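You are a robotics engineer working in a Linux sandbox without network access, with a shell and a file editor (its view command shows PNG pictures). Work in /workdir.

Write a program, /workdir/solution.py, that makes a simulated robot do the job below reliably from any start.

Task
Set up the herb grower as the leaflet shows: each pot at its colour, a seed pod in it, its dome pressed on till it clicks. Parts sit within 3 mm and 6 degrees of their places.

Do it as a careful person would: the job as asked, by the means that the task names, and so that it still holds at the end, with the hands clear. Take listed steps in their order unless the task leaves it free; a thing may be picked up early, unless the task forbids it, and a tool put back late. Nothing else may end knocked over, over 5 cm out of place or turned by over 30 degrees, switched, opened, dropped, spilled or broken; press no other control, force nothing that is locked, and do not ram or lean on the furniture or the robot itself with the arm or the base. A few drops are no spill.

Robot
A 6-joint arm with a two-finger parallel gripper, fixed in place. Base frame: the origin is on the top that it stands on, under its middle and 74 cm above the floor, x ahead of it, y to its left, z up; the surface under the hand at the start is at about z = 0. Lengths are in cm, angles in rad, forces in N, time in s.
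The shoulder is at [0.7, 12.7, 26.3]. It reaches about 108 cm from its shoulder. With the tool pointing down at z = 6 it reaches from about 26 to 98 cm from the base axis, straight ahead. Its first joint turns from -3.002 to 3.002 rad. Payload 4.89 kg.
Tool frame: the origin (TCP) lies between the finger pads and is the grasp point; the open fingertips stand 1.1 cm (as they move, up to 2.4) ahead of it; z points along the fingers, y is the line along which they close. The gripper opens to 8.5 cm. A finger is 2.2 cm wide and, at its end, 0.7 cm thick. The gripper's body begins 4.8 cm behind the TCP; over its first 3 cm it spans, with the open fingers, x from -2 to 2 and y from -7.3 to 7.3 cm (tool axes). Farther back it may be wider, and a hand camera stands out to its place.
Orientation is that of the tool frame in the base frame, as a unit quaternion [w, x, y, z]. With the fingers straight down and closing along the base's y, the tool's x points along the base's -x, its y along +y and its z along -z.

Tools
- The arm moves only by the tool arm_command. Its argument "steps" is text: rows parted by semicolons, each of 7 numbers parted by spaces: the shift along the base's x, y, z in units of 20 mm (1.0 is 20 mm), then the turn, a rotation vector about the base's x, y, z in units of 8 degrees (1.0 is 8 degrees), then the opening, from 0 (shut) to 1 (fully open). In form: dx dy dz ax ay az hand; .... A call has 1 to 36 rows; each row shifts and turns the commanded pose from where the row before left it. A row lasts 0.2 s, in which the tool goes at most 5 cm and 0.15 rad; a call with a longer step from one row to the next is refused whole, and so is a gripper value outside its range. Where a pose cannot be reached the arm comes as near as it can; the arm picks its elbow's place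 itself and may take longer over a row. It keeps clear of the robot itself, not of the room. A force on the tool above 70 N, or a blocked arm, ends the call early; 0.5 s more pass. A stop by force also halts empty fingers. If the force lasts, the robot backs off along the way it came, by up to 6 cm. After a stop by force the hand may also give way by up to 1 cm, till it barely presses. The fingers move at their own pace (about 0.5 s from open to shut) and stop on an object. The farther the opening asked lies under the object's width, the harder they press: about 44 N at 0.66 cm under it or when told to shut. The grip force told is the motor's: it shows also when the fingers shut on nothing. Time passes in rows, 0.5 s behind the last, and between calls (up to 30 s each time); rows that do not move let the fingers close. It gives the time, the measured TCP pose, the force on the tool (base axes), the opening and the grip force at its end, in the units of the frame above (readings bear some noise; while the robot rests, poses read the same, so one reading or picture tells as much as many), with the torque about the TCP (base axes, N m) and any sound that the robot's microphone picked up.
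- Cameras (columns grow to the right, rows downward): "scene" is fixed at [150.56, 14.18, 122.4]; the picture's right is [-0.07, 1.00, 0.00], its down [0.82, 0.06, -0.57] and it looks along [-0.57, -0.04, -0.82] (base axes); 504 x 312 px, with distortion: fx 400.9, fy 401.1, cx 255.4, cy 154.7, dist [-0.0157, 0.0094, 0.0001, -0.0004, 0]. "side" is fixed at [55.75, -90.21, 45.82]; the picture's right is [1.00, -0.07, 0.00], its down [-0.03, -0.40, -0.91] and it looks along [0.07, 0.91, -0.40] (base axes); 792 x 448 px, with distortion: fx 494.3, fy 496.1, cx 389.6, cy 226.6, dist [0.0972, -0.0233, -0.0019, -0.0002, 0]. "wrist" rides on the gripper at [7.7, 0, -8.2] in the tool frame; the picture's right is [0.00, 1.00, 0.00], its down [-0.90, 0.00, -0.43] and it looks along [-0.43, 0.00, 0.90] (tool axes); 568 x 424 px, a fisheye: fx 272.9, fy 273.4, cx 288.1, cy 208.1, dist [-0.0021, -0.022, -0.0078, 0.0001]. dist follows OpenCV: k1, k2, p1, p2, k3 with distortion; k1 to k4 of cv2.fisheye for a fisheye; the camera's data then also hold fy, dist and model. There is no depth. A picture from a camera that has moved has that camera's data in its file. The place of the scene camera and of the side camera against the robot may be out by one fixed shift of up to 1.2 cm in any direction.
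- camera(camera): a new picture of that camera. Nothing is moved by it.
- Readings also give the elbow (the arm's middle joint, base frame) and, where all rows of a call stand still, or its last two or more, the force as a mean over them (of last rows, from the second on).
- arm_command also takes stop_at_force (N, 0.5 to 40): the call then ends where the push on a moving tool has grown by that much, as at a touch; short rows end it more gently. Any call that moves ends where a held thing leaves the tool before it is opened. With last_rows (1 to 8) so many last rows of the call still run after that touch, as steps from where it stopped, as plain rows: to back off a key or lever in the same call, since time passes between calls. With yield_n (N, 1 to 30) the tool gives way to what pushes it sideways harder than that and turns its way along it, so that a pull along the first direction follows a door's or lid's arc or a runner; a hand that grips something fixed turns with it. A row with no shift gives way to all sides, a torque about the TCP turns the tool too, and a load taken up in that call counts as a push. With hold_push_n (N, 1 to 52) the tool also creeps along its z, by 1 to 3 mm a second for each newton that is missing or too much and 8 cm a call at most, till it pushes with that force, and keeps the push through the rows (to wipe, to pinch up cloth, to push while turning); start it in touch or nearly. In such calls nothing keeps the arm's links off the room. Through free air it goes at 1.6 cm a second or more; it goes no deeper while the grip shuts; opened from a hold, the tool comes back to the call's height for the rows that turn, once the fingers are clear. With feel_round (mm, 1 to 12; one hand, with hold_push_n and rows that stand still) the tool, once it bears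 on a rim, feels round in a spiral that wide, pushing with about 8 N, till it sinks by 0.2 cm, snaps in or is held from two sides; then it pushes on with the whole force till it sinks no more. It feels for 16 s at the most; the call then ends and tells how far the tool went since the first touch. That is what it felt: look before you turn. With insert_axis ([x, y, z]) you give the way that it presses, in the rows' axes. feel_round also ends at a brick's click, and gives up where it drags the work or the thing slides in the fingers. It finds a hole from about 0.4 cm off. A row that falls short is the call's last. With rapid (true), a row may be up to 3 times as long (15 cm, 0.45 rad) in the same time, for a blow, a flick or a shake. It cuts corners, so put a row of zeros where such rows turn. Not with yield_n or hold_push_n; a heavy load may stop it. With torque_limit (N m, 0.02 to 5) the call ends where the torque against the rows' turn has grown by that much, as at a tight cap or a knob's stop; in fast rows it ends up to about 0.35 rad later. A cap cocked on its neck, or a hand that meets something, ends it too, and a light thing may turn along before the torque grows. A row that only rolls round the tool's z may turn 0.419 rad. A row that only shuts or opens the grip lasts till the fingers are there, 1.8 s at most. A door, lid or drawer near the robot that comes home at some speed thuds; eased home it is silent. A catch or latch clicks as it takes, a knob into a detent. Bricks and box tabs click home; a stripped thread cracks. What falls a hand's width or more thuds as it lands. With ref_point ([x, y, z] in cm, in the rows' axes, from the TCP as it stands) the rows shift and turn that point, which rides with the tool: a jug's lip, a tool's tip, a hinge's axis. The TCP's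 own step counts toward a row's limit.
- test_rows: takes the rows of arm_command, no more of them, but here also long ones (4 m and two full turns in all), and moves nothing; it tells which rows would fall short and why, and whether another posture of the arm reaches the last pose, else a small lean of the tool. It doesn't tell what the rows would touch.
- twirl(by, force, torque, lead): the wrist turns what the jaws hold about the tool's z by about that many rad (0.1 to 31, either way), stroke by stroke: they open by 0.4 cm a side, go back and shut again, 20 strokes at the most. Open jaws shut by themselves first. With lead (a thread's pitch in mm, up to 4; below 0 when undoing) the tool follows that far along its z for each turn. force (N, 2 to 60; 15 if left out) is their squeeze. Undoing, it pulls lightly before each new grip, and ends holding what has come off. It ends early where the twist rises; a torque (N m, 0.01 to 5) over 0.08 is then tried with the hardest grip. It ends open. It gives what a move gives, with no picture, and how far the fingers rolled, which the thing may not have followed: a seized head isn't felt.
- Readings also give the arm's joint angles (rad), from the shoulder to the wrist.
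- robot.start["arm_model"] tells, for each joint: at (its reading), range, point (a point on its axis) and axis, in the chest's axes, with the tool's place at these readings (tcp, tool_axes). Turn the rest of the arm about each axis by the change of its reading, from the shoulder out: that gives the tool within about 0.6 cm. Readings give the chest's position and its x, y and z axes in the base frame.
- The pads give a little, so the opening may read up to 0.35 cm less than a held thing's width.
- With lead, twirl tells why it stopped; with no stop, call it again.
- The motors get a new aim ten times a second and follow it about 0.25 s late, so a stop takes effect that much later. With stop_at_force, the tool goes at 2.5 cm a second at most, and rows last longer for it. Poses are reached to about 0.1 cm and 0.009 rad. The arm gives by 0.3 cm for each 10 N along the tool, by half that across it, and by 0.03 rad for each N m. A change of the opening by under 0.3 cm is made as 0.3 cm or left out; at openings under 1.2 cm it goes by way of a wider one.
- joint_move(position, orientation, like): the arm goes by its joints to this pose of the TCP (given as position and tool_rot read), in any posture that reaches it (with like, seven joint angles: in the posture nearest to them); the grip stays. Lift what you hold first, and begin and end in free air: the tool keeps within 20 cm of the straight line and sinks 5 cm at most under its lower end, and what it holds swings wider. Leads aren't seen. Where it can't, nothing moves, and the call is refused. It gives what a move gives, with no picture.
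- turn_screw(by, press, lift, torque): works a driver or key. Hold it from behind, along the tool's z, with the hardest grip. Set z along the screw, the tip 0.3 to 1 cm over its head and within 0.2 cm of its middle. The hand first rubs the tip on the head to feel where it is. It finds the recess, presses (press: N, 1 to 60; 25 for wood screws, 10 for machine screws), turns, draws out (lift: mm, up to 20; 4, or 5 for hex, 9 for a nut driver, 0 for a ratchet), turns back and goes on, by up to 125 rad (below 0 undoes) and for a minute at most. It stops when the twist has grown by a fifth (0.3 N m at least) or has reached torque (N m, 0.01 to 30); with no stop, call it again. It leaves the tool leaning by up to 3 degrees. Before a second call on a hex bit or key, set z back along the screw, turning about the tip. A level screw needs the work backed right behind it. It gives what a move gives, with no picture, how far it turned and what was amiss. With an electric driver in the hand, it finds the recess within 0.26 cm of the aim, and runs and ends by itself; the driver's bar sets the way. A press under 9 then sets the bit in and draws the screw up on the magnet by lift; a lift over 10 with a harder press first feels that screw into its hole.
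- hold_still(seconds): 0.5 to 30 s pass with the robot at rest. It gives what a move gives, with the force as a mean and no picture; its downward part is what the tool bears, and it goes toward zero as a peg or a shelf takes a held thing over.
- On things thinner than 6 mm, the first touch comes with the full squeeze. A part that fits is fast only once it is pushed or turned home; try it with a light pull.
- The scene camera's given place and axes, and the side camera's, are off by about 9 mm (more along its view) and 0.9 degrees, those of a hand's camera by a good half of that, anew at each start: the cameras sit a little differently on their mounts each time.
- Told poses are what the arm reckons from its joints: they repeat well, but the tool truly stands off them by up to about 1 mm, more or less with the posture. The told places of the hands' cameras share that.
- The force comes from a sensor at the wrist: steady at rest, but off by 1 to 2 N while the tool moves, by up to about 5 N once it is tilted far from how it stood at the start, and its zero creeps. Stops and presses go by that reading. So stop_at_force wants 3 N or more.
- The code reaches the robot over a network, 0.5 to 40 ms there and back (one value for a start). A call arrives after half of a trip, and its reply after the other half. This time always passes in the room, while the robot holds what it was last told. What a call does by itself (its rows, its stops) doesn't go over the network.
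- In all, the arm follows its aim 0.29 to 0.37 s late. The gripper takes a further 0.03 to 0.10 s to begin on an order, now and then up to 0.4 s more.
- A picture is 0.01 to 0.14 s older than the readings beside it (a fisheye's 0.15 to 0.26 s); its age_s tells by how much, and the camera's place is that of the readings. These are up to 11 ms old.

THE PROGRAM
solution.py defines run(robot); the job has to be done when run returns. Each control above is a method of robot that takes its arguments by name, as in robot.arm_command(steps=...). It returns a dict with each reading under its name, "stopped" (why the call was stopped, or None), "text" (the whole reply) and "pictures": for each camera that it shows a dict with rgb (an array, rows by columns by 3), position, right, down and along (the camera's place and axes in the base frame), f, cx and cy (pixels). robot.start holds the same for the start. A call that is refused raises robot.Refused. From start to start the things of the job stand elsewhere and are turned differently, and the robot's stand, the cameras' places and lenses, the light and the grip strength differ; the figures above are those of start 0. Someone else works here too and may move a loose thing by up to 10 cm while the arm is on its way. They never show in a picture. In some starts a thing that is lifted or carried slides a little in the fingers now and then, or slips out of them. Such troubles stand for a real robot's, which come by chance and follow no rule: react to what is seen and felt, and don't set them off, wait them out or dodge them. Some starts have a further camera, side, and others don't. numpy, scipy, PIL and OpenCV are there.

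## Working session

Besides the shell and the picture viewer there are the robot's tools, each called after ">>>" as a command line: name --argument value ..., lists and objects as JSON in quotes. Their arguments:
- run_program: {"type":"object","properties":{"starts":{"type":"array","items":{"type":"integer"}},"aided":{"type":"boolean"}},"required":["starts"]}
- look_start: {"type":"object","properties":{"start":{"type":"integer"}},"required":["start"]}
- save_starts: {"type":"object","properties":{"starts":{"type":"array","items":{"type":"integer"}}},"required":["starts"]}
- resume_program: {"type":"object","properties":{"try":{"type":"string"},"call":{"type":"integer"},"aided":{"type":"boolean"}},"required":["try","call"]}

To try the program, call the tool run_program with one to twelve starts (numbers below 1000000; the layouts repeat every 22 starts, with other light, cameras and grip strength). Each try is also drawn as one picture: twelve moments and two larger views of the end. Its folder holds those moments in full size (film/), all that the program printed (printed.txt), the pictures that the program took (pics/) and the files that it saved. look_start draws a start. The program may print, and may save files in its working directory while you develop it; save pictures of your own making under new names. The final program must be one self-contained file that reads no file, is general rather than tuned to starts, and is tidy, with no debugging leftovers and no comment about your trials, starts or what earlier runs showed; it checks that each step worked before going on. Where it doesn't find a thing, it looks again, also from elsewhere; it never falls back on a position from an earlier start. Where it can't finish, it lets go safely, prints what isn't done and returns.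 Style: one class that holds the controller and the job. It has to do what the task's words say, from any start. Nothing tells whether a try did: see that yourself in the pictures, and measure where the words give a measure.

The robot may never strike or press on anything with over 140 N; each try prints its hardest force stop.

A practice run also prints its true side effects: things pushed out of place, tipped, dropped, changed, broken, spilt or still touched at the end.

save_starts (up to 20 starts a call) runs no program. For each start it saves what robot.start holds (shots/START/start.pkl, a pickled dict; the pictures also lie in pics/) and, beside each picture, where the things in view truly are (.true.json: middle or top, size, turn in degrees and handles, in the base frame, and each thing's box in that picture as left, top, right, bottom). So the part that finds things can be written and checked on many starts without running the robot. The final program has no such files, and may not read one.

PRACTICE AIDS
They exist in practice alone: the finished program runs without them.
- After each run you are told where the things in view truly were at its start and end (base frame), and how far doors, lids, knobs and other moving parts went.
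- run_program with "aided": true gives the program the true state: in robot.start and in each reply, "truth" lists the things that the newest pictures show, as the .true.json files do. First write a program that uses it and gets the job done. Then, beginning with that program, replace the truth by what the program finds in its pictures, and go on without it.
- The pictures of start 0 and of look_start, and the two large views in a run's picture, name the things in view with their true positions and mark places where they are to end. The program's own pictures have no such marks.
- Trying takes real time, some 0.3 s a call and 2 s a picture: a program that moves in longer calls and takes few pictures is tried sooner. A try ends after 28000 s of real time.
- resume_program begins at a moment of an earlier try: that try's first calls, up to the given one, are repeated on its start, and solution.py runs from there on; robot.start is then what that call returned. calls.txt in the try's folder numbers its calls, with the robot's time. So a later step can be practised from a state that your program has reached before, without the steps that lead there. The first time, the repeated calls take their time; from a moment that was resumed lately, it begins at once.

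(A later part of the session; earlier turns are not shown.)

```bash
cd /workdir && cat src/c_camera.py src/d_finding.py
```

```text
# ---------------------------------------------------------------- pictures

def project(view, local):
    """Pixels of points given in the camera's axes."""
    k = view.dist
    radius = np.hypot(local[..., 0], local[..., 1]) + 1e-9
    angle = np.minimum(np.arctan2(radius, local[..., 2]), 1.4)
    square = angle * angle
    scale = angle * (1 + square * (k[0] + square * (k[1] + square * (k[2] + square * k[3])))) / radius
    return local[..., :2] * scale[..., None] * view.focal + view.centre


def pixels(view, points):
    return project(view, apply(inverse(view.eye), points))


def rays(view, pixel):
    """Directions in the base frame through these pixels."""
    flat = (np.asarray(pixel, float) - view.centre) / view.focal
    bent = np.linalg.norm(flat, axis=-1, keepdims=True) + 1e-9
    angles = np.linspace(0, 1.25, 200)
    table = project(view, np.column_stack([np.sin(angles), 0 * angles, np.cos(angles)]))[:, 0]
    angle = np.interp(bent, (table - view.centre[0]) / view.focal[0], angles)
    return np.concatenate([flat / bent * np.sin(angle), np.cos(angle)], -1) @ view.eye[:3, :3].T


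def sample(image, pixel):
    pixel = np.asarray(pixel, np.float32)
    flat = pixel.reshape(-1, 2)
    padded = np.zeros((len(flat) // 1024 + 1, 1024, 2), np.float32)
    padded.reshape(-1, 2)[:len(flat)] = flat
    values = cv2.remap(image, padded, None, cv2.INTER_LINEAR)
    return values.reshape(-1, *image.shape[2:])[:len(flat)].reshape(pixel.shape[:-1] + image.shape[2:])


def free_area(view, margin):
    """The part of the picture that neither the fingers nor the rim of the lens cover."""
    height, width = view.rgb.shape[:2]
    mask = np.zeros((height, width), np.uint8)
    cv2.circle(mask, tuple(int(c) for c in view.centre), int(view.focal[0] * 1.0), 1, -1)
    half, tip = view.gap / 2, fingertip(view.gap)
    pieces = [[(1.1, half, tip), (1.1, half + 0.7, tip), (1.1, half, tip - 3.8), (1.1, half + 0.7, tip - 3.8)],
              [(0.8, half, tip - 0.8), (0.8, half + 1.3, tip - 0.8), (0.8, half, tip - 4), (0.8, half + 1.6, tip - 4)],
              [(1.9, half + 0.1, tip - 4), (1.9, half + 1.5, tip - 4), (1.9, 0.4, -7.5), (1.9, 2.5, -7.5)],
              [(1.4, half + 0.5, tip - 4.2), (1.4, half + 3.2, tip - 4.2), (1.4, 7.4, -7.5), (1.4, 2, -7.5)]]
    for piece in pieces:
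        for side in (-1, 1):
            corners = np.array(piece) * (1, side, 1)
            outline = pixels(view, apply(view.tool, np.vstack([corners, corners * (-1, 1, 1)])))
            cv2.fillConvexPoly(mask, cv2.convexHull(np.round(outline).astype(np.int32)), 0)
    mask[:1], mask[-14:], mask[:, :1], mask[:, -1:] = 0, 0, 0, 0
    return cv2.erode(mask, np.ones((2 * margin + 1, 2 * margin + 1), np.uint8)).astype(np.float32)


def make_view(picture, tool, gap, mount):
    """A picture of the hand camera with all that is needed to measure in it."""
    told = pose(picture["position"], np.column_stack([picture["right"], picture["down"], picture["along"]]))
    told[:3, :3] = Rotation.from_matrix(told[:3, :3]).as_matrix()
    view = Record(rgb=np.ascontiguousarray(picture["rgb"]), told=told, eye=told @ mount, tool=tool, gap=gap,
                  focal=np.array([picture["f"], picture["fy"]]), centre=np.array([picture["cx"], picture["cy"]]),
                  dist=np.asarray(picture["dist"], float))
    view.smooth = cv2.GaussianBlur(view.rgb.astype(np.float32), (0, 0), 0.7)
    view.slopes = [cv2.Scharr(view.smooth, cv2.CV_32F, 1 - k, k) / 32 for k in range(2)]
    view.free = free_area(view, 3)
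    return view


# ---------------------------------------------------------------- fitting shapes to the edges in pictures

SIGHT_STEPS = np.array([0.12, 0.25, 0.4, 0.6, 0.85, 1.15, 1.5, 2, 2.6, 3.3, 4, 4.8, 5.6, 6.5, 7.5, 8.5, 10, 12])


def hidden_by(shape, frame, points, eye, depth):
    """Which of these points (base frame) the shape hides from the eye."""
    back = inverse(frame)
    points, eye = apply(back, points), apply(back, eye)
    sight = points[:, None] + unit(eye - points)[:, None] * SIGHT_STEPS[:, None]
    return shape.field(sight).min(1) < -depth


def visible_edges(view, shape, frame, others=()):
    """Edge samples (in the shape's axes) that this view can show, and the share of them that is not covered."""
    eye = view.eye[:3, 3]
    edges = shape.edges(apply(inverse(frame), eye))
    edges = edges[~hidden_by(shape, frame, apply(frame, edges[:, :3]), eye, 0.025)]
    points = apply(frame, edges[:, :3])
    steep = np.abs(np.sum(unit(points - eye) * (edges[:, 3:] @ frame[:3, :3].T), 1)) > 0.97
    shown = (sample(view.free, pixels(view, points)) > 0.99) & ~steep
    for other in others:
        if np.linalg.norm(other.pose[:3, 3] - frame[:3, 3]) < other.shape.reach + shape.reach + 5:
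            shown &= ~hidden_by(other.shape, other.pose, points, eye, 0.025)
    return edges[shown], shown.sum() / max(1, (~steep).sum())


def outline_pixels(view, frame, edges):
    """Pixels of edge samples and the edges' normals in the picture."""
    local = inverse(view.eye) @ frame
    pixel = project(view, apply(local, edges[:, :3]))
    tangent = unit(project(view, apply(local, edges[:, :3] + 0.01 * edges[:, 3:])) - pixel)
    return pixel, tangent[:, ::-1] * (1, -1)


def edge_strength(view, pixel, normal):
    """How strong an edge with this normal is at these pixels."""
    slope_x, slope_y = sample(view.slopes[0], pixel), sample(view.slopes[1], pixel)
    across = slope_x * normal[..., :1] + slope_y * normal[..., 1:]
    along = slope_y * normal[..., :1] - slope_x * normal[..., 1:]
    return np.linalg.norm(across, axis=-1), np.linalg.norm(along, axis=-1)


def find_edges(view, pixel, normal, spread):
    """For each sample the offset along its normal to the likeliest edge, and that edge's weight."""
    offsets = np.arange(-int(4 * spread + 3), int(4 * spread + 3) + 1) * 0.5
    across, along = edge_strength(view, pixel[:, None] + normal[:, None] * offsets[:, None], normal[:, None])
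    before, middle, after = across[:, :-2], across[:, 1:-1], across[:, 2:]
    clear = np.maximum(middle - 1.5 * along[:, 1:-1], 0) * ((middle > before) & (middle >= after))
    weight = clear ** 2 / (clear ** 2 + 4.0 ** 2)
    merit = weight * (clear + 1) ** 0.25 * np.exp(-0.5 * (offsets[1:-1] / (1.3 * spread)) ** 2)
    best = np.arange(len(pixel)), merit.argmax(1)
    bend = before[best] - 2 * middle[best] + after[best]
    fine = np.clip(0.25 * (before[best] - after[best]) / np.minimum(bend, -1e-6), -0.25, 0.25)
    return offsets[1:-1][best[1]] + fine, weight[best]


def best_shift(view, pixel, normal, spread):
    """The shift in the picture that lays a whole outline best on the edges there."""
    every = len(pixel) // 250 + 1
    shifts = grid(*[np.linspace(-2 * spread, 2 * spread, 21)] * 2)
    across, along = edge_strength(view, pixel[::every] + shifts[:, None], normal[::every])
    clear = np.maximum(across - along, 0)
    return shifts[np.argmax(np.mean(clear / (clear + 6), 1) * np.exp(-np.sum(shifts ** 2, 1) / (6 * spread) ** 2))]


def edge_terms(view, frame, edges, spread):
    """Offsets to the edges found, their weights, and how they change with the pose and with the camera's mount."""
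    pixel, normal = outline_pixels(view, frame, edges)
    if spread > 3:
        offset, weight = normal @ best_shift(view, pixel, normal, spread), np.ones(len(pixel))
    else:
        offset, weight = find_edges(view, pixel, normal, spread)
        weight = weight / (1 + (offset / (0.7 * spread)) ** 2) ** 2
    points = apply(frame, edges[:, :3])
    local = apply(inverse(view.eye), points)
    slope = np.column_stack([np.sum((project(view, local + 0.01 * axis) - pixel) * normal, 1) / 0.01
                             for axis in np.eye(3)])
    pull = slope @ view.eye[:3, :3].T
    by_pose = np.hstack([pull, np.cross(points - frame[:3, 3], pull)])
    by_mount = np.hstack([-slope, np.cross(slope, local)])
    return offset, weight, by_pose, by_mount


def nudged(frame, step):
    return pose(frame[:3, 3] + step[:3], turn(step[3:]) @ frame[:3, :3])


def fit(shape, guess, views, slack, spreads=(4, 2.5, 1.5, 1, 0.8), others=()):
    """Fit a shape's pose to the views; slack is how far (shift x, y, z, turn x, y, z) the guess may be off."""
    stiffness = np.diag(1 / np.square(slack)) if np.ndim(slack) == 1 else slack
    frame, matrix = guess, stiffness
    for spread in spreads:
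        seen = [(view, visible_edges(view, shape, frame, others)[0]) for view in views]
        for _ in range(2):
            error = np.concatenate([frame[:3, 3] - guess[:3, 3], turn_vector(frame[:3, :3] @ guess[:3, :3].T)])
            matrix, vector = stiffness.copy(), -stiffness @ error
            for view, edges in seen:
                if len(edges):
                    offset, weight, by_pose, _ = edge_terms(view, frame, edges, spread)
                    weighted = by_pose.T * weight / (2 * spread) ** 2
                    matrix, vector = matrix + weighted @ by_pose, vector + weighted @ offset
            frame = nudged(frame, np.linalg.solve(matrix, vector))
    score, shown = agreement(shape, frame, views, others)
    return Record(pose=frame, score=score, shown=shown, spread=np.sqrt(np.diag(np.linalg.inv(matrix))))


def agreement(shape, frame, views, others=()):
    """The share of a shape's edges that the views confirm, and how many whole views' worth of it they show."""
    total, count, shown = 0.0, 0, 0.0
    for view in views:
        edges, share = visible_edges(view, shape, frame, others)
        if len(edges):
            offset, weight = find_edges(view, *outline_pixels(view, frame, edges), 0.8)
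            total += np.sum(weight * np.exp(-0.5 * (offset / 0.9) ** 2))
            count, shown = count + len(edges), shown + share
    return total / (count + 5), shown



# ---------------------------------------------------------------- finding things

CELL = 0.4
WORKSPACE = ((8, 120), (-70, 70))


def tints(colours):
    logs = np.log(np.asarray(colours, np.float32) + 8)
    return np.stack([logs[..., 0] - logs[..., 1], logs[..., 2] - logs[..., 1], logs.mean(-1)], -1)


def likeness(item, tint):
    return np.exp(-0.5 * np.sum(np.square((tint - item.tint) / item.tolerance), -1))


def table_tint(views):
    points = grid(np.arange(25, 80.0), np.arange(-25, 25.0), [0])
    seen = [(view, pixels(view, points)) for view in views]
    return np.median(np.vstack([tints(sample(view.smooth, at)[sample(view.free, at) > 0.99]) for view, at in seen]), 0)


def from_above(views, level, region, taken):
    """The views laid over each other on a level plane: each one's weight and tints, and their mean edge directions.
    Left out is what the things already taken stand on or hide."""
    xs, ys = (np.arange(*span, CELL) for span in region)
    points = grid(xs, ys, [level]).reshape(len(xs), len(ys), 3).astype(np.float32)
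    vacant, tall = np.ones(points.shape[:2], bool), []
    for other in taken:
        near = np.linalg.norm(points - other.pose[:3, 3], axis=-1) < other.shape.reach + 5
        heights = apply(other.pose, other.shape.skin)[:, 2]
        for z in np.percentile(heights, (5, 60)):
            vacant[near] &= other.shape.field(apply(inverse(other.pose), points[near] * (1, 1, 0) + z * Z)) > 0.8
        tall += [(other, heights.max())] * int(heights.max() > 15)
    layers, edges, total = [], 0, 0
    for view in views:
        at, sight = pixels(view, points), view.eye[:3, 3] - points
        length = np.linalg.norm(sight, axis=-1)
        weight = vacant * (sample(view.free, at) > 0.99) * (sight[..., 2] / length) ** 4 * np.minimum(40 / length, 1.5) ** 2
        for other, top in tall:
            rising = sight[::4, ::4] / sight[::4, ::4, 2:]
            gaps = [other.shape.field(apply(inverse(other.pose), points[::4, ::4] + rising * (z - level)))
                    for z in np.linspace(0.5, top, 10)]
            weight *= cv2.resize(np.min(gaps, 0), weight.shape[::-1]) > 2.5
        image = sample(view.smooth, at)
        along_x, along_y = (cv2.Scharr(image, cv2.CV_32F, k, 1 - k) / 32 for k in range(2))
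        doubled = np.sum((along_x + 1j * along_y) ** 2, -1)
        edges, total = edges + weight * doubled / (np.abs(doubled) + 9.0 ** 2), total + weight
        layers.append((weight, tints(image)))
    total = np.maximum(total, 0.25)
    return Record(points=points, edges=edges / total, layers=[(weight / total, tint) for weight, tint in layers])


def stencils(rest, yaw):
    """What a resting thing looks like from above: its edge directions and its area, about its middle."""
    frame = pose(rotation=turn(Z * yaw)) @ rest.pose
    edges = rest.shape.edges(apply(inverse(frame), 60 * Z))
    points, tangents = apply(frame, edges[:, :3]), edges[:, 3:] @ frame[:3, :3].T
    keep = (np.abs(points[:, 2] - rest.level) < 1.5) & (np.abs(tangents[:, 2]) < 0.5)
    middle = points[:, :2].mean(0)
    half = int(np.abs(points[:, :2] - middle).max() / CELL) + 2
    lines = np.zeros((2 * half + 1,) * 2, complex)
    cells = np.round((points[keep, :2] - middle) / CELL).astype(int) + half
    np.add.at(lines, tuple(cells.T), -(tangents[keep, 0] + 1j * tangents[keep, 1]) ** 2 / keep.sum())
    steps = np.arange(-half, half + 1) * CELL
    inside = rest.shape.field(apply(inverse(frame), grid(steps + middle[0], steps + middle[1], [0.5, rest.level - 0.3])))
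    area = (inside.reshape(*lines.shape, 2).min(-1) < 0.05).astype(float)
    return shifted(frame, -np.append(middle, 0)), lines, area / area.sum()


def guesses(item, rest, views, table, region, taken, count):
    """The likeliest poses of a thing that rests in this way, away from the things already taken."""
    found = []
    for floor in rest.floors:
        plan = from_above(views, floor + rest.level, region, taken)
        colour = sum(weight * likeness(item, tint - table) for weight, tint in plan.layers)
        maps = [np.float32(part) for part in (plan.edges.real, plan.edges.imag, colour)]
        best, frames = np.zeros(colour.shape), np.zeros(colour.shape + (4, 4))
        for yaw in np.linspace(0, rest.period, int(rest.period * rest.shape.reach / 1.1) + 1, endpoint=False):
            frame, lines, area = stencils(rest, yaw)
            real, imaginary, paint = (cv2.filter2D(part, -1, stencil, borderType=cv2.BORDER_CONSTANT)
                                      for part, stencil in zip(maps, (lines.real, lines.imag, area)))
            merit = np.maximum(real + imaginary + 0.1, 0) * (paint + 0.05)
            better = merit > best
            best[better], frames[better] = merit[better], frame
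        for cell in zip(*np.nonzero((best == cv2.dilate(best, np.ones((7, 7)))) & (best > 0.02))):
            found.append((best[cell], shifted(frames[cell], plan.points[cell] * (1, 1, 0) + floor * Z)))
    return sorted(found, key=lambda entry: -entry[0])[:count]


def thing(item, frame, shape=None, margin=0.0, **more):
    return Record(kind=item, shape=shape or item.shape, pose=frame, margin=margin, **more)


def among(item, items):
    return any(item is other for other in items)


def best_views(views, point, count):
    """The views that show this point nearest and most squarely."""
    def worth(view):
        sight = point - view.eye[:3, 3]
        return (sample(view.free, pixels(view, point[None]))[0] > 0.99) * np.dot(unit(sight), view.eye[:3, 2]) / np.dot(sight, sight)
    return [view for view in sorted(views, key=worth, reverse=True)[:count] if worth(view) > 0]


def centre_of(shape, frame):
    return apply(frame, (shape.skin.min(0) + shape.skin.max(0)) / 2)


def find(item, views, table, region, taken, count=1):
    """The best matches for a kind of thing in the views, best first; score tells how well edges and colour agree."""
    matches, found = [], []
    for rest in item.rests:
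        for merit, guess in guesses(item, rest, views, table, region, taken, count + 3):
            near = best_views(views, centre_of(rest.shape, guess), 5)
            lean = 0.1 if rest.shape.round else 0.03
            match = fit(rest.shape, guess, near, (1, 1, 0.4, lean, lean, 0.15), (2.5, 1.8, 1.3, 0.9), taken)
            score = match.score * min(1, merit / 0.25) * (1 if rest is item.rests[0] else 0.9)
            matches.append(thing(item, match.pose, rest.shape, score=score, merit=merit))
    for match in sorted(matches, key=lambda match: -match.score):
        middle = centre_of(match.shape, match.pose)
        if all(np.linalg.norm(middle - centre_of(other.shape, other.pose)) > 2.8 for other in found):
            found.append(match)
    return found


def heaps(views, table, taken):
    """Large coloured things that are not part of the kit, as blocks to keep clear of."""
    plan = from_above(views, 4, WORKSPACE, taken)
    gaudy = sum(weight * (np.linalg.norm((tint - table)[..., :2] - (-0.07, 0.08), axis=-1) > 0.25)
                for weight, tint in plan.layers) > 0.5
    found = []
    solid_parts = cv2.morphologyEx(np.uint8(gaudy), cv2.MORPH_OPEN, np.ones((17, 17)))
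    labels = cv2.connectedComponents(np.uint8(gaudy) & cv2.dilate(solid_parts, np.ones((13, 13))))[1]
    for label in np.unique(labels[solid_parts > 0]):
        outline = cv2.convexHull(plan.points[labels == label][:, :2].copy())[:, 0]
        middle = outline.mean(0)
        shape = solid([prism(outline - middle, 0, 11, cell=0.2)], [loop(outline - middle, z, 1) for z in (0, 11)])
        found.append(thing(Record(name="heap", shape=shape), pose([*middle, 0]), margin=0.5))
    return found


def calibrate(views, things, mount):
    """How the hand camera truly sits, from things that lie level and were seen from many sides."""
    for spread in (6, 5, 4, 3.1, 2, 2, 1.5, 1.5, 1, 1, 1, 0.8, 0.8):
        size = 6 + 6 * len(things)
        matrix, vector = np.diag(1 / np.square([1, 1, 1, 0.02, 0.02, 0.02] + [1, 1, 1, 0.002, 0.002, 0.1] * len(things))), np.zeros(size)
        matrix[8, 8], vector[8] = 1e4, -1e4 * things[0].pose[2, 3]
        for k, seen in enumerate(things):
            index = np.r_[0:6, 6 + 6 * k:12 + 6 * k]
            vector[index[9:11]] = np.cross(seen.pose[:3, 2], Z)[:2] * matrix[index[9], index[9]]
            for view in views:
                edges = visible_edges(view, seen.shape, seen.pose)[0]
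                if len(edges):
                    offset, weight, by_pose, by_mount = edge_terms(view, seen.pose, edges, spread)
                    terms = np.hstack([by_mount, by_pose])
                    weighted = terms.T * weight / 4
                    matrix[np.ix_(index, index)] += weighted @ terms
                    vector[index] += weighted @ offset
        step = np.linalg.solve(matrix, vector).reshape(-1, 6)
        mount = mount @ pose(step[0, :3], turn(step[0, 3:]))
        for seen, change in zip(things, step[1:]):
            seen.pose = nudged(seen.pose, change)
        for view in views:
            view.eye = view.told @ mount
    return mount
```

```bash
cd /workdir && cat src/e_arm.py src/f_seeing.py
```

```text
# ---------------------------------------------------------------- the controller and the job

MAT_TOP = 0.8


class Gardener:
    """Sets up the herb grower in the leaflet's order, with the hand camera as its eye."""

    def __init__(self, robot):
        self.robot = robot
        self.read(robot.start)
        self.opening = FULL_GAP
        self.mount = np.eye(4)
        self.kinds = kit()
        self.stand = thing(Record(name="stand", shape=stand_shape()), pose())
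        self.things, self.built, self.views = [], [], []
        self.base = self.table = self.held = None
        self.learn_arm(robot.start)

    # ------------------------------------------------------------ the arm's geometry

    def learn_arm(self, start):
        model = start["arm_model"]
        points, spins = np.array(model["point"]), np.array(model["axis"])
        side = spins[1]
        in_plane = points - np.outer(points @ side, side)
        self.shoulder = points[0] + start["chest position"]
        self.upper_arm = np.linalg.norm(in_plane[3] - in_plane[1])
        self.forearm = np.linalg.norm(in_plane[4] - in_plane[3])
        self.side_step = (points[5] - points[0]) @ side
        self.wrist_step = (points[5] - points[6]) @ spins[5]
        self.hand_length = (model["tcp"] - points[5]) @ spins[6]
        self.limits = np.delete(np.array(model["range"]), 2, 0) + (0.06, -0.06)
        self.limits[4] = (0.35, np.pi - 0.35)
        picture = start["pictures"]["wrist"]
        self.camera_in_tool = inverse(self.tool) @ make_view(picture, self.tool, self.gap, self.mount).told

    def joints(self, frame):
        """The joint angles for a tool pose in the elbow-up posture, or None if it is out of reach."""
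        x_axis, z_axis = frame[:3, 0], frame[:3, 2]
        wrist = frame[:3, 3] - self.hand_length * z_axis - self.shoulder
        spread = np.hypot(wrist[0], wrist[1])
        if spread < self.side_step + 4:
            return None
        pan = bearing(wrist) - np.arcsin(self.side_step / spread)
        out, side = heading(pan), heading(pan + np.pi / 2)
        slope = np.arctan2(-z_axis[2], z_axis @ out)
        link = np.sin(slope) * out + np.cos(slope) * Z
        target = wrist - self.wrist_step * link
        radius, height = target @ out, target[2]
        cosine = (radius ** 2 + height ** 2 - self.upper_arm ** 2 - self.forearm ** 2) / (
            2 * self.upper_arm * self.forearm)
        if abs(cosine) > 1:
            return None
        elbow = np.arccos(cosine)
        lift = np.arctan2(radius, height) - np.arctan2(self.forearm * np.sin(elbow),
                                                       self.upper_arm + self.forearm * cosine)
        angles = np.array([pan, lift, elbow, lift + elbow + np.pi / 2 - slope, np.arccos(np.clip(z_axis @ side, -1, 1)),
                           np.arctan2(frame[:3, 1] @ link, -x_axis @ link)])
        return angles if np.all((angles > self.limits[:, 0]) & (angles < self.limits[:, 1])) else None

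    def forward(self, angles):
        """The tool pose for these joint angles, and balls (centre, radius) that cover the forearm and the wrist."""
        pan, lift, elbow, pitch, swing, roll = angles
        out, side = heading(pan), heading(pan + np.pi / 2)
        slope = lift + elbow + np.pi / 2 - pitch
        upper, lower, link = (np.sin(a) * out + np.cos(a) * Z for a in (lift, lift + elbow, slope))
        z_axis = np.sin(swing) * np.cross(side, link) + np.cos(swing) * side
        x_axis = -np.cos(roll) * link - np.sin(roll) * np.cross(z_axis, link)
        end = self.shoulder + self.upper_arm * upper + self.forearm * lower
        bend = end + self.side_step * side
        tcp = bend + self.wrist_step * link + self.hand_length * z_axis
        centres = [end - 20 * lower, end - 10 * lower, end, (end + bend) / 2, bend, bend + self.wrist_step * link / 2]
        return (pose(tcp, np.column_stack([x_axis, np.cross(z_axis, x_axis), z_axis])),
                np.column_stack([centres, np.full(len(centres), 5.5)]))

    def clearance(self, frames, balls, but=(), floor=MAT_TOP):
        """How near the hand (these balls) and the arm come to anything at these tool poses; -inf if out of reach."""
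        postures = [self.joints(frame) for frame in frames]
        if any(angles is None for angles in postures):
            return -np.inf
        hand = np.vstack([np.column_stack([apply(frame, balls[:, :3]), balls[:, 3]]) for frame in frames])
        whole = np.vstack([hand] + [self.forward(angles)[1] for angles in postures])
        least = min(5.0, np.min(whole[:, 2] - whole[:, 3]) - floor)
        for other in [self.stand] + [other for other in self.things if not among(other, but)]:
            near = hand if other is self.stand else whole
            near = near[np.linalg.norm(near[:, :3] - other.pose[:3, 3], axis=1) - near[:, 3] < other.shape.reach + 5]
            if len(near):
                gaps = other.shape.field(apply(inverse(other.pose), near[:, :3])) - near[:, 3]
                least = min(least, gaps.min() - other.margin)
        return least

    def strain(self, frame):
        """How awkward a tool pose is for the arm."""
        angles = self.joints(frame)
        return (angle_between(frame[:3, 2], -Z) + 0.08 * angles[5] ** 2 + 4 * max(0, 0.6 - angles[2])
                + 3 * max(0, angles[2] - 2.55) + 2 * max(0, abs(angles[4] - np.pi / 2) - 0.8))

    def carried(self):
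        """Balls that cover the hand and what it holds."""
        balls = hand_balls(max(self.gap, self.opening))
        if self.held:
            skin = apply(self.held.in_hand, self.held.shape.skin)
            balls = np.vstack([balls, np.column_stack([skin, np.full(len(skin), 0.1)])])
        return balls

    # ------------------------------------------------------------ moving

    def read(self, reply):
        w, x, y, z = reply["tool_rot"]
        self.tool = pose(reply["position"], Rotation.from_quat([x, y, z, w]).as_matrix())
        self.gap, self.force = reply["finger_gap"], np.array(reply["ft_force"])
        self.reply = reply

    def rows(self, path, pace):
        """Rows that lead from where the tool stands through these poses; pace is the longest step on each leg."""
        rows, last = [], self.tool
        for frame, step in zip(path, np.broadcast_to(pace, len(path))):
            shift, spin = frame[:3, 3] - last[:3, 3], turn_vector(frame[:3, :3] @ last[:3, :3].T)
            count = int(max(np.linalg.norm(shift) / step, np.linalg.norm(spin) / (0.035 * step)) + 0.999) or 1
            numbers = [*(shift / 2 / count), *(np.degrees(spin) / 8 / count), self.opening / FULL_GAP]
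            rows += [" ".join(f"{number:.5f}" for number in numbers)] * count
            last = frame
        return rows

    def follow(self, path, pace=4.0, **options):
        """Pass through these poses. Returns why the move was stopped, or None."""
        rows = self.rows(path, pace)
        for first in range(0, len(rows), 36):
            self.read(self.robot.arm_command(steps=";".join(rows[first:first + 36]), **options))
            if self.reply["stopped"]:
                return self.reply["stopped"]
        return None

    def settle(self, goal):
        """Go straight to a pose nearby, and correct what the arm lags behind."""
        for _ in range(4):
            shift, spin = distance(self.tool, goal)
            if (shift < 0.03 and spin < 0.004) or self.follow([goal], 1.5):
                return

    def set_fingers(self, opening):
        self.opening = float(np.clip(opening, 0, FULL_GAP))
        self.follow([self.tool] * 2)

    def sweep(self, start, end):
        """Tool poses on the way from one pose to another when all joints turn evenly."""
        first, last = self.joints(start), self.joints(end)
        if first is None or last is None:
            return [end]
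        fine = [self.forward(first + part * (last - first))[0] for part in np.linspace(0, 1, 7)]
        length = max(np.max(np.array(distance(a, b)) / (3.9, 0.135)) for a, b in zip(fine, fine[1:]))
        parts = np.linspace(0, 1, int(6 * length) + 2)[1:-1]
        return [self.forward(first + part * (last - first))[0] for part in parts] + [end]

    def raised(self, frame, balls, height):
        """This pose, lifted till nothing of the hand is lower than height, and drawn in where that is out of reach."""
        lowest = np.min(apply(frame, balls[:, :3])[:, 2] - balls[:, 3])
        lifted = shifted(frame, Z * max(0, height - lowest))
        inwards = unit((self.shoulder - frame[:3, 3]) * (1, 1, 0))
        for step in (0, 2, 4, 6, 9, 12, 16, -3, -6, -10):
            if self.joints(shifted(lifted, step * inwards)) is not None:
                return shifted(lifted, step * inwards)
        return lifted

    def route(self, goal):
        """The lowest way up, across and down to the goal that keeps clear of everything, or None."""
        balls, but = self.carried(), [self.held]
        ends = [self.clearance([end], balls, but) for end in (self.tool, goal)]
        if ends[1] == -np.inf:
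            return None
        shift, spin = distance(self.tool, goal)
        if shift < 5 and spin < 0.3 and self.clearance(self.sweep(self.tool, goal), balls, but) > min(*ends, 2) - 0.3:
            return [goal]
        ways = []
        for height in range(12, 42, 3):
            top, over = self.raised(self.tool, balls, height), self.raised(goal, balls, height)
            legs = [self.sweep(self.tool, top), self.sweep(top, over), self.sweep(over, goal)]
            needs = (min(ends[0], 2) - 0.3, 2, min(ends[1], 2) - 0.3)
            lack = max(need - self.clearance(leg, balls, but) for leg, need in zip(legs, needs))
            ways.append((lack, [frame for leg in legs for frame in leg]))
            if lack <= 0:
                break
        lack, way = min(ways, key=lambda entry: entry[0])
        return way if lack < 1.2 else None

    def travel(self, goal):
        """Go to a pose through free air, and tell whether the tool got there."""
        way = self.route(goal)
        return way is not None and not self.follow(way) and distance(self.tool, goal)[0] < 1

    # ------------------------------------------------------------ looking

    def camera_pose(self, target, direction, pitch, reach):
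        """The tool pose that shows the target from this far, looking along direction and pitch away from plumb."""
        along = np.sin(pitch) * heading(direction) - np.cos(pitch) * Z
        eye = pose(target - reach * along, axes(along, heading(direction + np.pi / 2)))
        return eye @ inverse(self.camera_in_tool @ self.mount)

    def picture(self):
        self.read(self.robot.hold_still(seconds=0.5))
        return make_view(self.robot.camera(camera="wrist")["pictures"]["wrist"], self.tool, self.gap, self.mount)

    def survey(self):
        """Pictures of the whole table, from high above everything on it."""
        self.opening = FULL_GAP
        self.follow([self.raised(self.tool, self.carried(), 35)])
        views = []
        for radius, azimuth, pitch in ((28, 30, 0.2), (28, -15, 0.2), (28, -60, 0.2), (48, -52, 0.25), (48, -24, 0.25),
                                       (48, 4, 0.25), (48, 32, 0.25), (72, 30, 0.45), (72, 8, 0.45), (72, -14, 0.45)):
            eye = self.shoulder * (1, 1, 0) + radius * heading(np.radians(azimuth)) + 44 * Z
            self.follow(self.sweep(self.tool, self.camera_pose(eye, np.radians(azimuth), pitch, 0)))
            views.append(self.picture())
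        return views

    def look_at(self, point, turns, pitch, reach, count=1):
        """Pictures of a point from the first of these directions (from the radial one) that the arm can take."""
        views = []
        for spin in turns:
            for lean in (pitch, pitch + 0.25, pitch + 0.5):
                goal = self.camera_pose(point, bearing(point - self.shoulder) + spin, lean, reach)
                if len(views) < count and self.clearance([goal], self.carried(), [self.held]) > 2 and self.travel(goal):
                    views.append(self.picture())
                    break
        return views

    def add(self, name, views, count=1, region=WORKSPACE):
        """Find so many more things of a kind in the views, and add them to what is known."""
        matches = find(self.kinds[name], views, self.table, region, self.things, count)
        found = [match for match in matches[:count] if match.score > 0.33]
        self.things += found
        return found

    def take_stock(self):
        """Find everything on the table, and learn on the way how the hand camera truly sits."""
        views = self.survey()
        self.table = table_tint(views)
        self.base, = self.add("base", views)
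        self.add("deck", views)
        self.add("leaflet", views)[0].margin = 1.0
        middle = apply(self.base.pose, 7 * Z)
        views += self.look_at(middle, (1.7, 1.3, 2.1), 0.55, 32) + self.look_at(middle, (0, 0.4, -0.4), 0.15, 30)
        views += self.look_at(middle, (-1.7, -1.3, -2.1), 0.55, 32)
        self.mount = calibrate(views, self.things[:2], self.mount)
        self.things = self.things[:2]
        self.add("leaflet", views)[0].margin = 1.0
        self.things += heaps(views, self.table, self.things)
        for name in ("lamp", "post", "gauge", "green pot", "purple pot", "yellow pot", "red pot"):
            self.add(name, views)
        for name in ("pod", "dome"):
            self.add(name, views, 4)
        self.built = [self.base]
        self.views = views

    def refit(self, part, views, slack, spreads=(4, 2.5, 1.5, 1, 0.8)):
        return fit(part.shape, part.pose, views, slack, spreads, [other for other in self.things if other is not part])

    def track(self, part, views):
        """Measure a loose part again where it was last seen, and tell whether it is still there."""
        lean = 0.05 if part.shape.round else 0.02
        match = self.refit(part, views, (0.4, 0.4, 0.2, lean, lean, 0.05))
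        if match.score > 0.3:
            part.pose = match.pose
        return match.score > 0.3

    def track_base(self, view):
        """Measure the base again, with all that is built on it, and tell whether it is still there."""
        match = self.refit(self.base, [view], (0.3, 0.3, 0.1, 0.003, 0.003, 0.02), (3.1, 2, 1.3, 0.9))
        if match.score > 0.35:
            change = match.pose @ inverse(self.base.pose)
            for part in self.built:
                part.pose = change @ part.pose
        return match.score > 0.35

    def track_held(self, view):
        """Measure how the held part sits between the fingers."""
        part = self.held
        part.pose = self.tool @ part.in_hand
        spin = np.kron(np.eye(2), self.tool[:3, :3])
        stiffness = spin @ np.diag(1 / np.square([0.3, 0.1, 0.3, 0.02, 0.1, 0.02])) @ spin.T
        match = self.refit(part, [view], stiffness, (6, 2.5, 1.5, 1, 0.8))
        if match.score > 0.25:
            part.pose, part.in_hand = match.pose, inverse(self.tool) @ match.pose
        return match.score > 0.25
```

```bash
cd /workdir && cat src/g_job.py dev.py build.sh lg.sh pv.py off.py t8.py
```

```text
    # ------------------------------------------------------------ taking a part

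    def ways_to_take(self, part, hold):
        """Each way to take a part in this grip, with its cost."""
        frame = part.pose
        if part.shape.round and abs(frame[2, 2]) < 0.9:
            frame = pose(frame[:3, 3], axes(frame[:3, 2], Z))
        floor = min(MAT_TOP, apply(frame, part.shape.skin)[:, 2].min() + 0.4)
        ways = []
        for twin in part.kind.twins:
            for roll in part.kind.rolls:
                tool = frame @ twin @ pose(rotation=turn(Z * roll)) @ hold.pose
                if tool[2, 2] > -0.25 or abs(tool[2, 1]) > 0.35:
                    continue
                room = min(self.clearance([tool, shifted(tool, -2 * tool[:3, 2]), shifted(tool, -7 * tool[:3, 2]),
                                           shifted(tool, 3 * Z)], hand_balls(hold.opening), [part], floor),
                           self.clearance([tool], hand_balls(hold.width), [part], floor))
                if room > 0.05:
                    cost = self.strain(tool) + 3 * abs(roll) + 2 * abs(tool[2, 1]) - min(room, 1.2)
                    ways.append(Record(cost=cost, tool=tool, hold=hold))
        return ways

    def ways_to_put(self, part, hold, in_hand, seat, depth):
        """Each way to bring a part to this seat when it sits so in the hand, with its cost."""
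        ways = []
        for twin in part.kind.twins:
            tool = shifted(seat @ twin @ inverse(in_hand), hold.drop * Z)
            if tool[2, 2] > -0.25:
                continue
            room = self.clearance([tool, shifted(tool, 2 * Z), shifted(tool, (depth + 2) * Z)],
                                  hand_balls(hold.width + 0.7)[:, :], [part] + self.built[:2] + [part.support])
            room = min(room, self.clearance([tool], hand_balls(hold.width + 0.7)[np.r_[21:31, 52:70]], [part]))
            if room > 0.05:
                ways.append(Record(cost=self.strain(tool) - min(room, 1.2), twin=twin))
        return ways

    def plan(self, part, seat, depth):
        """The best way to take a part so that it can be brought to its seat."""
        plans = []
        for hold in part.kind.grips:
            takes = self.ways_to_take(part, hold)
            puts = takes and self.ways_to_put(part, hold, inverse(hold.pose), seat, depth)
            for take in takes if puts else ():
                take.cost += hold.cost + min(put.cost for put in puts)
                plans.append(take)
        return sorted(plans, key=lambda take: take.cost)

    def take(self, part, seat, depth):
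        plan = self.plan(part, seat, depth)[0]
        hold = plan.hold
        on_part = inverse(part.pose) @ plan.tool
        self.opening = hold.opening
        if not self.travel(shifted(plan.tool, -7 * plan.tool[:3, 2])):
            return False
        views = []
        for back in (3, 0):
            views.append(self.picture())
            if not self.track(part, views):
                return False
            tool = part.pose @ on_part
            if self.follow([shifted(tool, -back * tool[:3, 2])], 1.5 if back else 0.5, **({} if back else dict(stop_at_force=5))):
                return False
        self.settle(tool)
        self.set_fingers(hold.shut)
        part.shape, part.hold, part.in_hand = part.kind.shape, hold, inverse(hold.pose)
        self.held = part
        self.follow([shifted(self.tool, 3 * Z)], 0.8)
        return abs(self.gap - hold.width) < 0.4 and self.reply["gripper_force"] > 5

    # ------------------------------------------------------------ fitting a part

    def put(self, part, on_support, depth):
        def seat():
            return part.support.pose @ on_support

        twin = min(self.ways_to_put(part, part.hold, part.in_hand, seat(), depth), key=lambda way: way.cost).twin

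        def goal(height):
            return shifted(seat() @ twin @ inverse(part.in_hand), height * Z)

        if not self.travel(goal(depth + 1.5)):
            return False
        for height in (depth + 0.6, depth + 0.3):
            view = self.picture()
            self.track_held(view)
            self.track_base(view)
            self.settle(goal(height))
        drop = part.hold.drop
        stopped = self.follow([goal(depth - 0.4), goal(drop + 0.3), goal(drop - (0 if drop else 1.0))], (0.12, 0.4, 0.1), stop_at_force=6)
        left = self.tool[2, 3] - goal(drop)[2, 3]
        self.note("left", left, stopped)
        if left > depth - drop - 0.3:
            self.follow([self.tool] * 3, hold_push_n=12, feel_round=3, insert_axis=[0, 0, -1])
            self.note("left", self.tool[2, 3] - goal(drop)[2, 3])
        if part.kind.name in ("dome", "post", "lamp", "deck", "gauge"):
            self.follow([shifted(self.tool, -1.5 * Z)], 0.1, stop_at_force=20)
            self.note("left", self.tool[2, 3] - goal(drop)[2, 3])
        part.pose = seat() @ twin
        self.set_fingers(part.hold.width + 0.7)
        self.held = None
        self.built.append(part)
        self.follow([shifted(self.tool, 5 * Z)], 1.5)
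        view = self.picture()
        self.note("seated", self.refit(part, [view], (0.2, 0.2, 0.5, 0.05, 0.05, 0.02)), part.pose)
        return True

    # ------------------------------------------------------------ the job

    def loose(self, name):
        return [part for part in self.things if part.kind.name == name and not among(part, self.built)]

    def fit_part(self, name, support, place, depth):
        part = self.loose(name)[0]
        part.support = support
        if not (self.take(part, support.pose @ pose(place), depth) and self.put(part, pose(place), depth)):
            raise RuntimeError(name)
        return part

    def work(self):
        self.take_stock()
        deck = self.fit_part("deck", self.base, (0, -1.5, 6.2), 0.8)
        self.fit_part("gauge", deck, (*GAUGE_HOLE, 0.8 - 4.95), 4.95)
        pots = [self.fit_part(colour + " pot", deck, (*hole, 0.8 - 3.58), 3.58)
                for colour, hole in zip(("green", "purple", "yellow", "red"), DECK_HOLES)]
        for pot in pots:
            self.fit_part("pod", pot, (0, 0, 0.2), 5.0)
        for pot in pots:
            self.fit_part("dome", pot, (0, 0, 3.86), 1.7)
        post = self.fit_part("post", self.base, (*SOCKET, 4), 3)
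        self.fit_part("lamp", post, (0, -3.1, 17), 3)

    def note(self, *words):
        pass


def run(robot):
    Gardener(robot).work()


# ================================================================ development logging (not part of the final program)
import functools, pickle, time, traceback, os
_log = open('log.txt', 'w')
_state = dict(pic=0, call=0, t=0, truth=[])
def _f(x):
    if isinstance(x, np.ndarray):
        if x.shape == (4, 4):
            return '<%.2f %.2f %.2f tilt%.1f yaw%.1f>' % (*x[:3, 3], np.degrees(angle_between(x[:3, 2], Z)), np.degrees(bearing(x[:3, 0])))
        return '[' + ' '.join('%.2f' % v for v in x.ravel()[:8]) + ']'
    if isinstance(x, (float, np.floating)): return '%.2f' % x
    if isinstance(x, Record):
        d = vars(x)
        if 'kind' in d: return x.kind.name + _f(x.pose)
        if 'rgb' in d: return 'pic%s' % d.get('n')
        if 'score' in d: return 'fit%.2f/%.1f%s' % (x.score, d.get('shown', 0), _f(x.pose))
        if 'hold' in d and 'tool' in d: return 'plan(c%.2f lean%.0f %s)' % (x.cost, np.degrees(x.hold.lean), _f(x.tool))
        if 'name' in d: return x.name
        return 'R'
    if isinstance(x, (list, tuple)): return '(' + ','.join(_f(v) for v in x[:4]) + (',..%d' % len(x) if len(x) > 4 else '') + ')'
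    return str(x)
def _w(*a):
    _log.write('%6.1f c%d ' % (_state['t'], _state['call']) + ' '.join(_f(x) for x in a) + '\n'); _log.flush()
class _Proxy:
    def __init__(self, robot): self.r = robot; self.start = robot.start; self.Refused = robot.Refused
    def __getattr__(self, name):
        def call(**k):
            _state['call'] += 1
            o = getattr(self.r, name)(**k)
            _state['t'] = o.get('time', _state['t'])
            if name == 'camera':
                _state['pic'] += 1; _state['truth'] = o.get('truth') or []
            elif name == 'test_rows': _w('    test', o['text'][:200].replace('\n', '|'))
            elif name != 'hold_still':
                known = ('time', 'position', 'tool_rot', 'ft_force', 'wrist_torque', 'finger_gap', 'gripper_force', 'joint angles', 'elbow', 'chest', 'truth', 'joints allow', 'mean force')
                extra = [l for l in o['text'].split('\n') if not l.startswith(known)]
                _w('    .', k.get('steps', '').count(';') + 1, {a: b for a, b in k.items() if a != 'steps'} or '', np.array(o['position']), 'F', np.array(o['ft_force']), 'gap', o['finger_gap'], o['gripper_force'], '|'.join(extra)[:300])
            return o
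        return call
def _truth(part):
    key = {'base': 'herb', 'deck': 'bamboo', 'gauge': 'water', 'lamp': 'grow l', 'post': 'lamp post', 'pod': 'peat', 'dome': 'seedling'}.get(part.kind.name, part.kind.name.split()[0] + ' ')
    c = centre_of(part.kind.shape, part.pose)
    ts = [t for t in _state['truth'] if t['name'].startswith(key)]
    if not ts: return ''
    t = min(ts, key=lambda t: np.linalg.norm(c - t['centre']))
    return 'TRUE%s y%s t%s err%s' % (t['centre'], t['yaw'], t['tilt'], _f(c - t['centre']))
def _wrap(name, before=False):
    inner = getattr(Gardener, name, None)
    if inner is None: return
    def outer(self, *a, **k):
        if before: _w('>>', name, *a)
        r = inner(self, *a, **k)
        extra = _truth(a[0]) if name in ('track',) else _truth(self.held) + ' in_hand' + _f(self.held.in_hand) if name == 'track_held' and self.held else ''
        _w('  ', name, *(() if before else a[:2]), '->', r, extra)
        return r
    setattr(Gardener, name, outer)
for _n in ('take', 'put', 'fit_part', 'search', 'press', 'check', 'restage', 'insert'): _wrap(_n, True)
for _n in ('add', 'track', 'track_held', 'refit', 'plan', 'travel'): _wrap(_n)
_picture = Gardener.picture
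_shots = []
def _pic(self):
    v = _picture(self); v.n = _state['pic']
    _shots.append(dict(n=v.n, told=v.told, tool=v.tool, gap=v.gap, focal=v.focal, centre=v.centre, dist=v.dist, mount=self.mount, truth=_state['truth'], call=_state['call'],
                       things=[(t.kind.name, t.pose) for t in self.things], held=self.held and (self.held.kind.name, self.held.in_hand)))
    pickle.dump(_shots, open('shots.pkl', 'wb'))
    return v
Gardener.picture = _pic
Gardener.note = lambda self, *a: _w('  note', *a)
_run = run
def run(robot):
    try: _run(_Proxy(robot))
    except Exception: _w(traceback.format_exc()); print(traceback.format_exc()[-400:])
#!/bin/bash
# ./build.sh -> development build with logging; ./build.sh final -> the plain program
cd /workdir; cat src/*.py > solution.py; [ "$1" = final ] || cat dev.py >> solution.py; python3 -m py_compile solution.py && wc -l solution.py
#!/bin/bash
# lg.sh run from-regex count : compact log without settle moves
sed -E "s/\|?joints allow a turn[^]]*\]\|?//; s/mean force: [^]]*\]//; s/the force on the tool changed by as much as was asked.*/FORCE/; s/stop_at_force/saf/" runs/$1/log.txt | grep -v "travel\|  refit\|  \. 1  \[\|fit_part ->\|put -> True\|take -> True\|>> take\|>> put" | awk -v p="$2" -v s="${4:-1}" '$0~p{k++} k>=s' | head -${3:-40} | cut -c1-${5:-190}
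import sys,glob,cv2
from mont import mont
def pic(run,n): return sorted(glob.glob(f'/workdir/runs/{run}/pics/*wrist.png'))[n]
if __name__=='__main__':
    fs=[pic(a.split(':')[0],int(a.split(':')[1])) for a in sys.argv[1:]]
    mont(fs,cols=3 if len(fs)>4 else 2,scale=1 if len(fs)>2 else 1.4)
import glob,json,sys,pickle,time
exec(compile(''.join(open(f).read() for f in sorted(glob.glob('/workdir/src/*.py'))),'/workdir/solution.py','exec'))
from mont import mont
from truth import truth
def gardener(i):
    g=Gardener(Record(start=pickle.load(open(f'/workdir/shots/{i}/start.pkl','rb'))))
    g.things=[thing(g.kinds[n],p,margin=1.0*(n=='leaflet')) for n,p in pickle.load(open(f'/workdir/v/found{i}.pkl','rb')) if n!='heap']
    g.base=g.things[0]; g.built=[g.base]; return g
from off import *
for i in map(int,sys.argv[1:]):
    g=gardener(i); out=f'{i}: '; t0=time.time()
    def step(name,support,place,depth):
        global out
        part=g.loose(name)[0]; part.support=support; seat=support.pose@pose(place); p=g.plan(part,seat,depth)
        out+=f'{name[:4]} '+(f'{len(p)}/{p[0].cost:.1f}/{np.degrees(p[0].hold.lean):.0f}' if p else 'NONE')+'; '
        part.pose=seat; g.built.append(part); return part
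    deck=step("deck", g.base, (0, -1.5, 6.2), 0.8); step("gauge", deck, (*GAUGE_HOLE, 0.8 - 4.95), 4.95)
    pots=[step(c+" pot", deck, (*h, 0.8 - 3.58), 3.58) for c,h in zip(("green", "purple", "yellow", "red"), DECK_HOLES)]
    for p in pots: step('pod',p,(0,0,.2),5)
    for p in pots: step('dome',p,(0,0,3.86),1.7)
    post=step('post',g.base,(*SOCKET,4),3); step('lamp',post,(0,-3.1,17),3)
    print(out,f'{time.time()-t0:.0f}s',flush=True)
```

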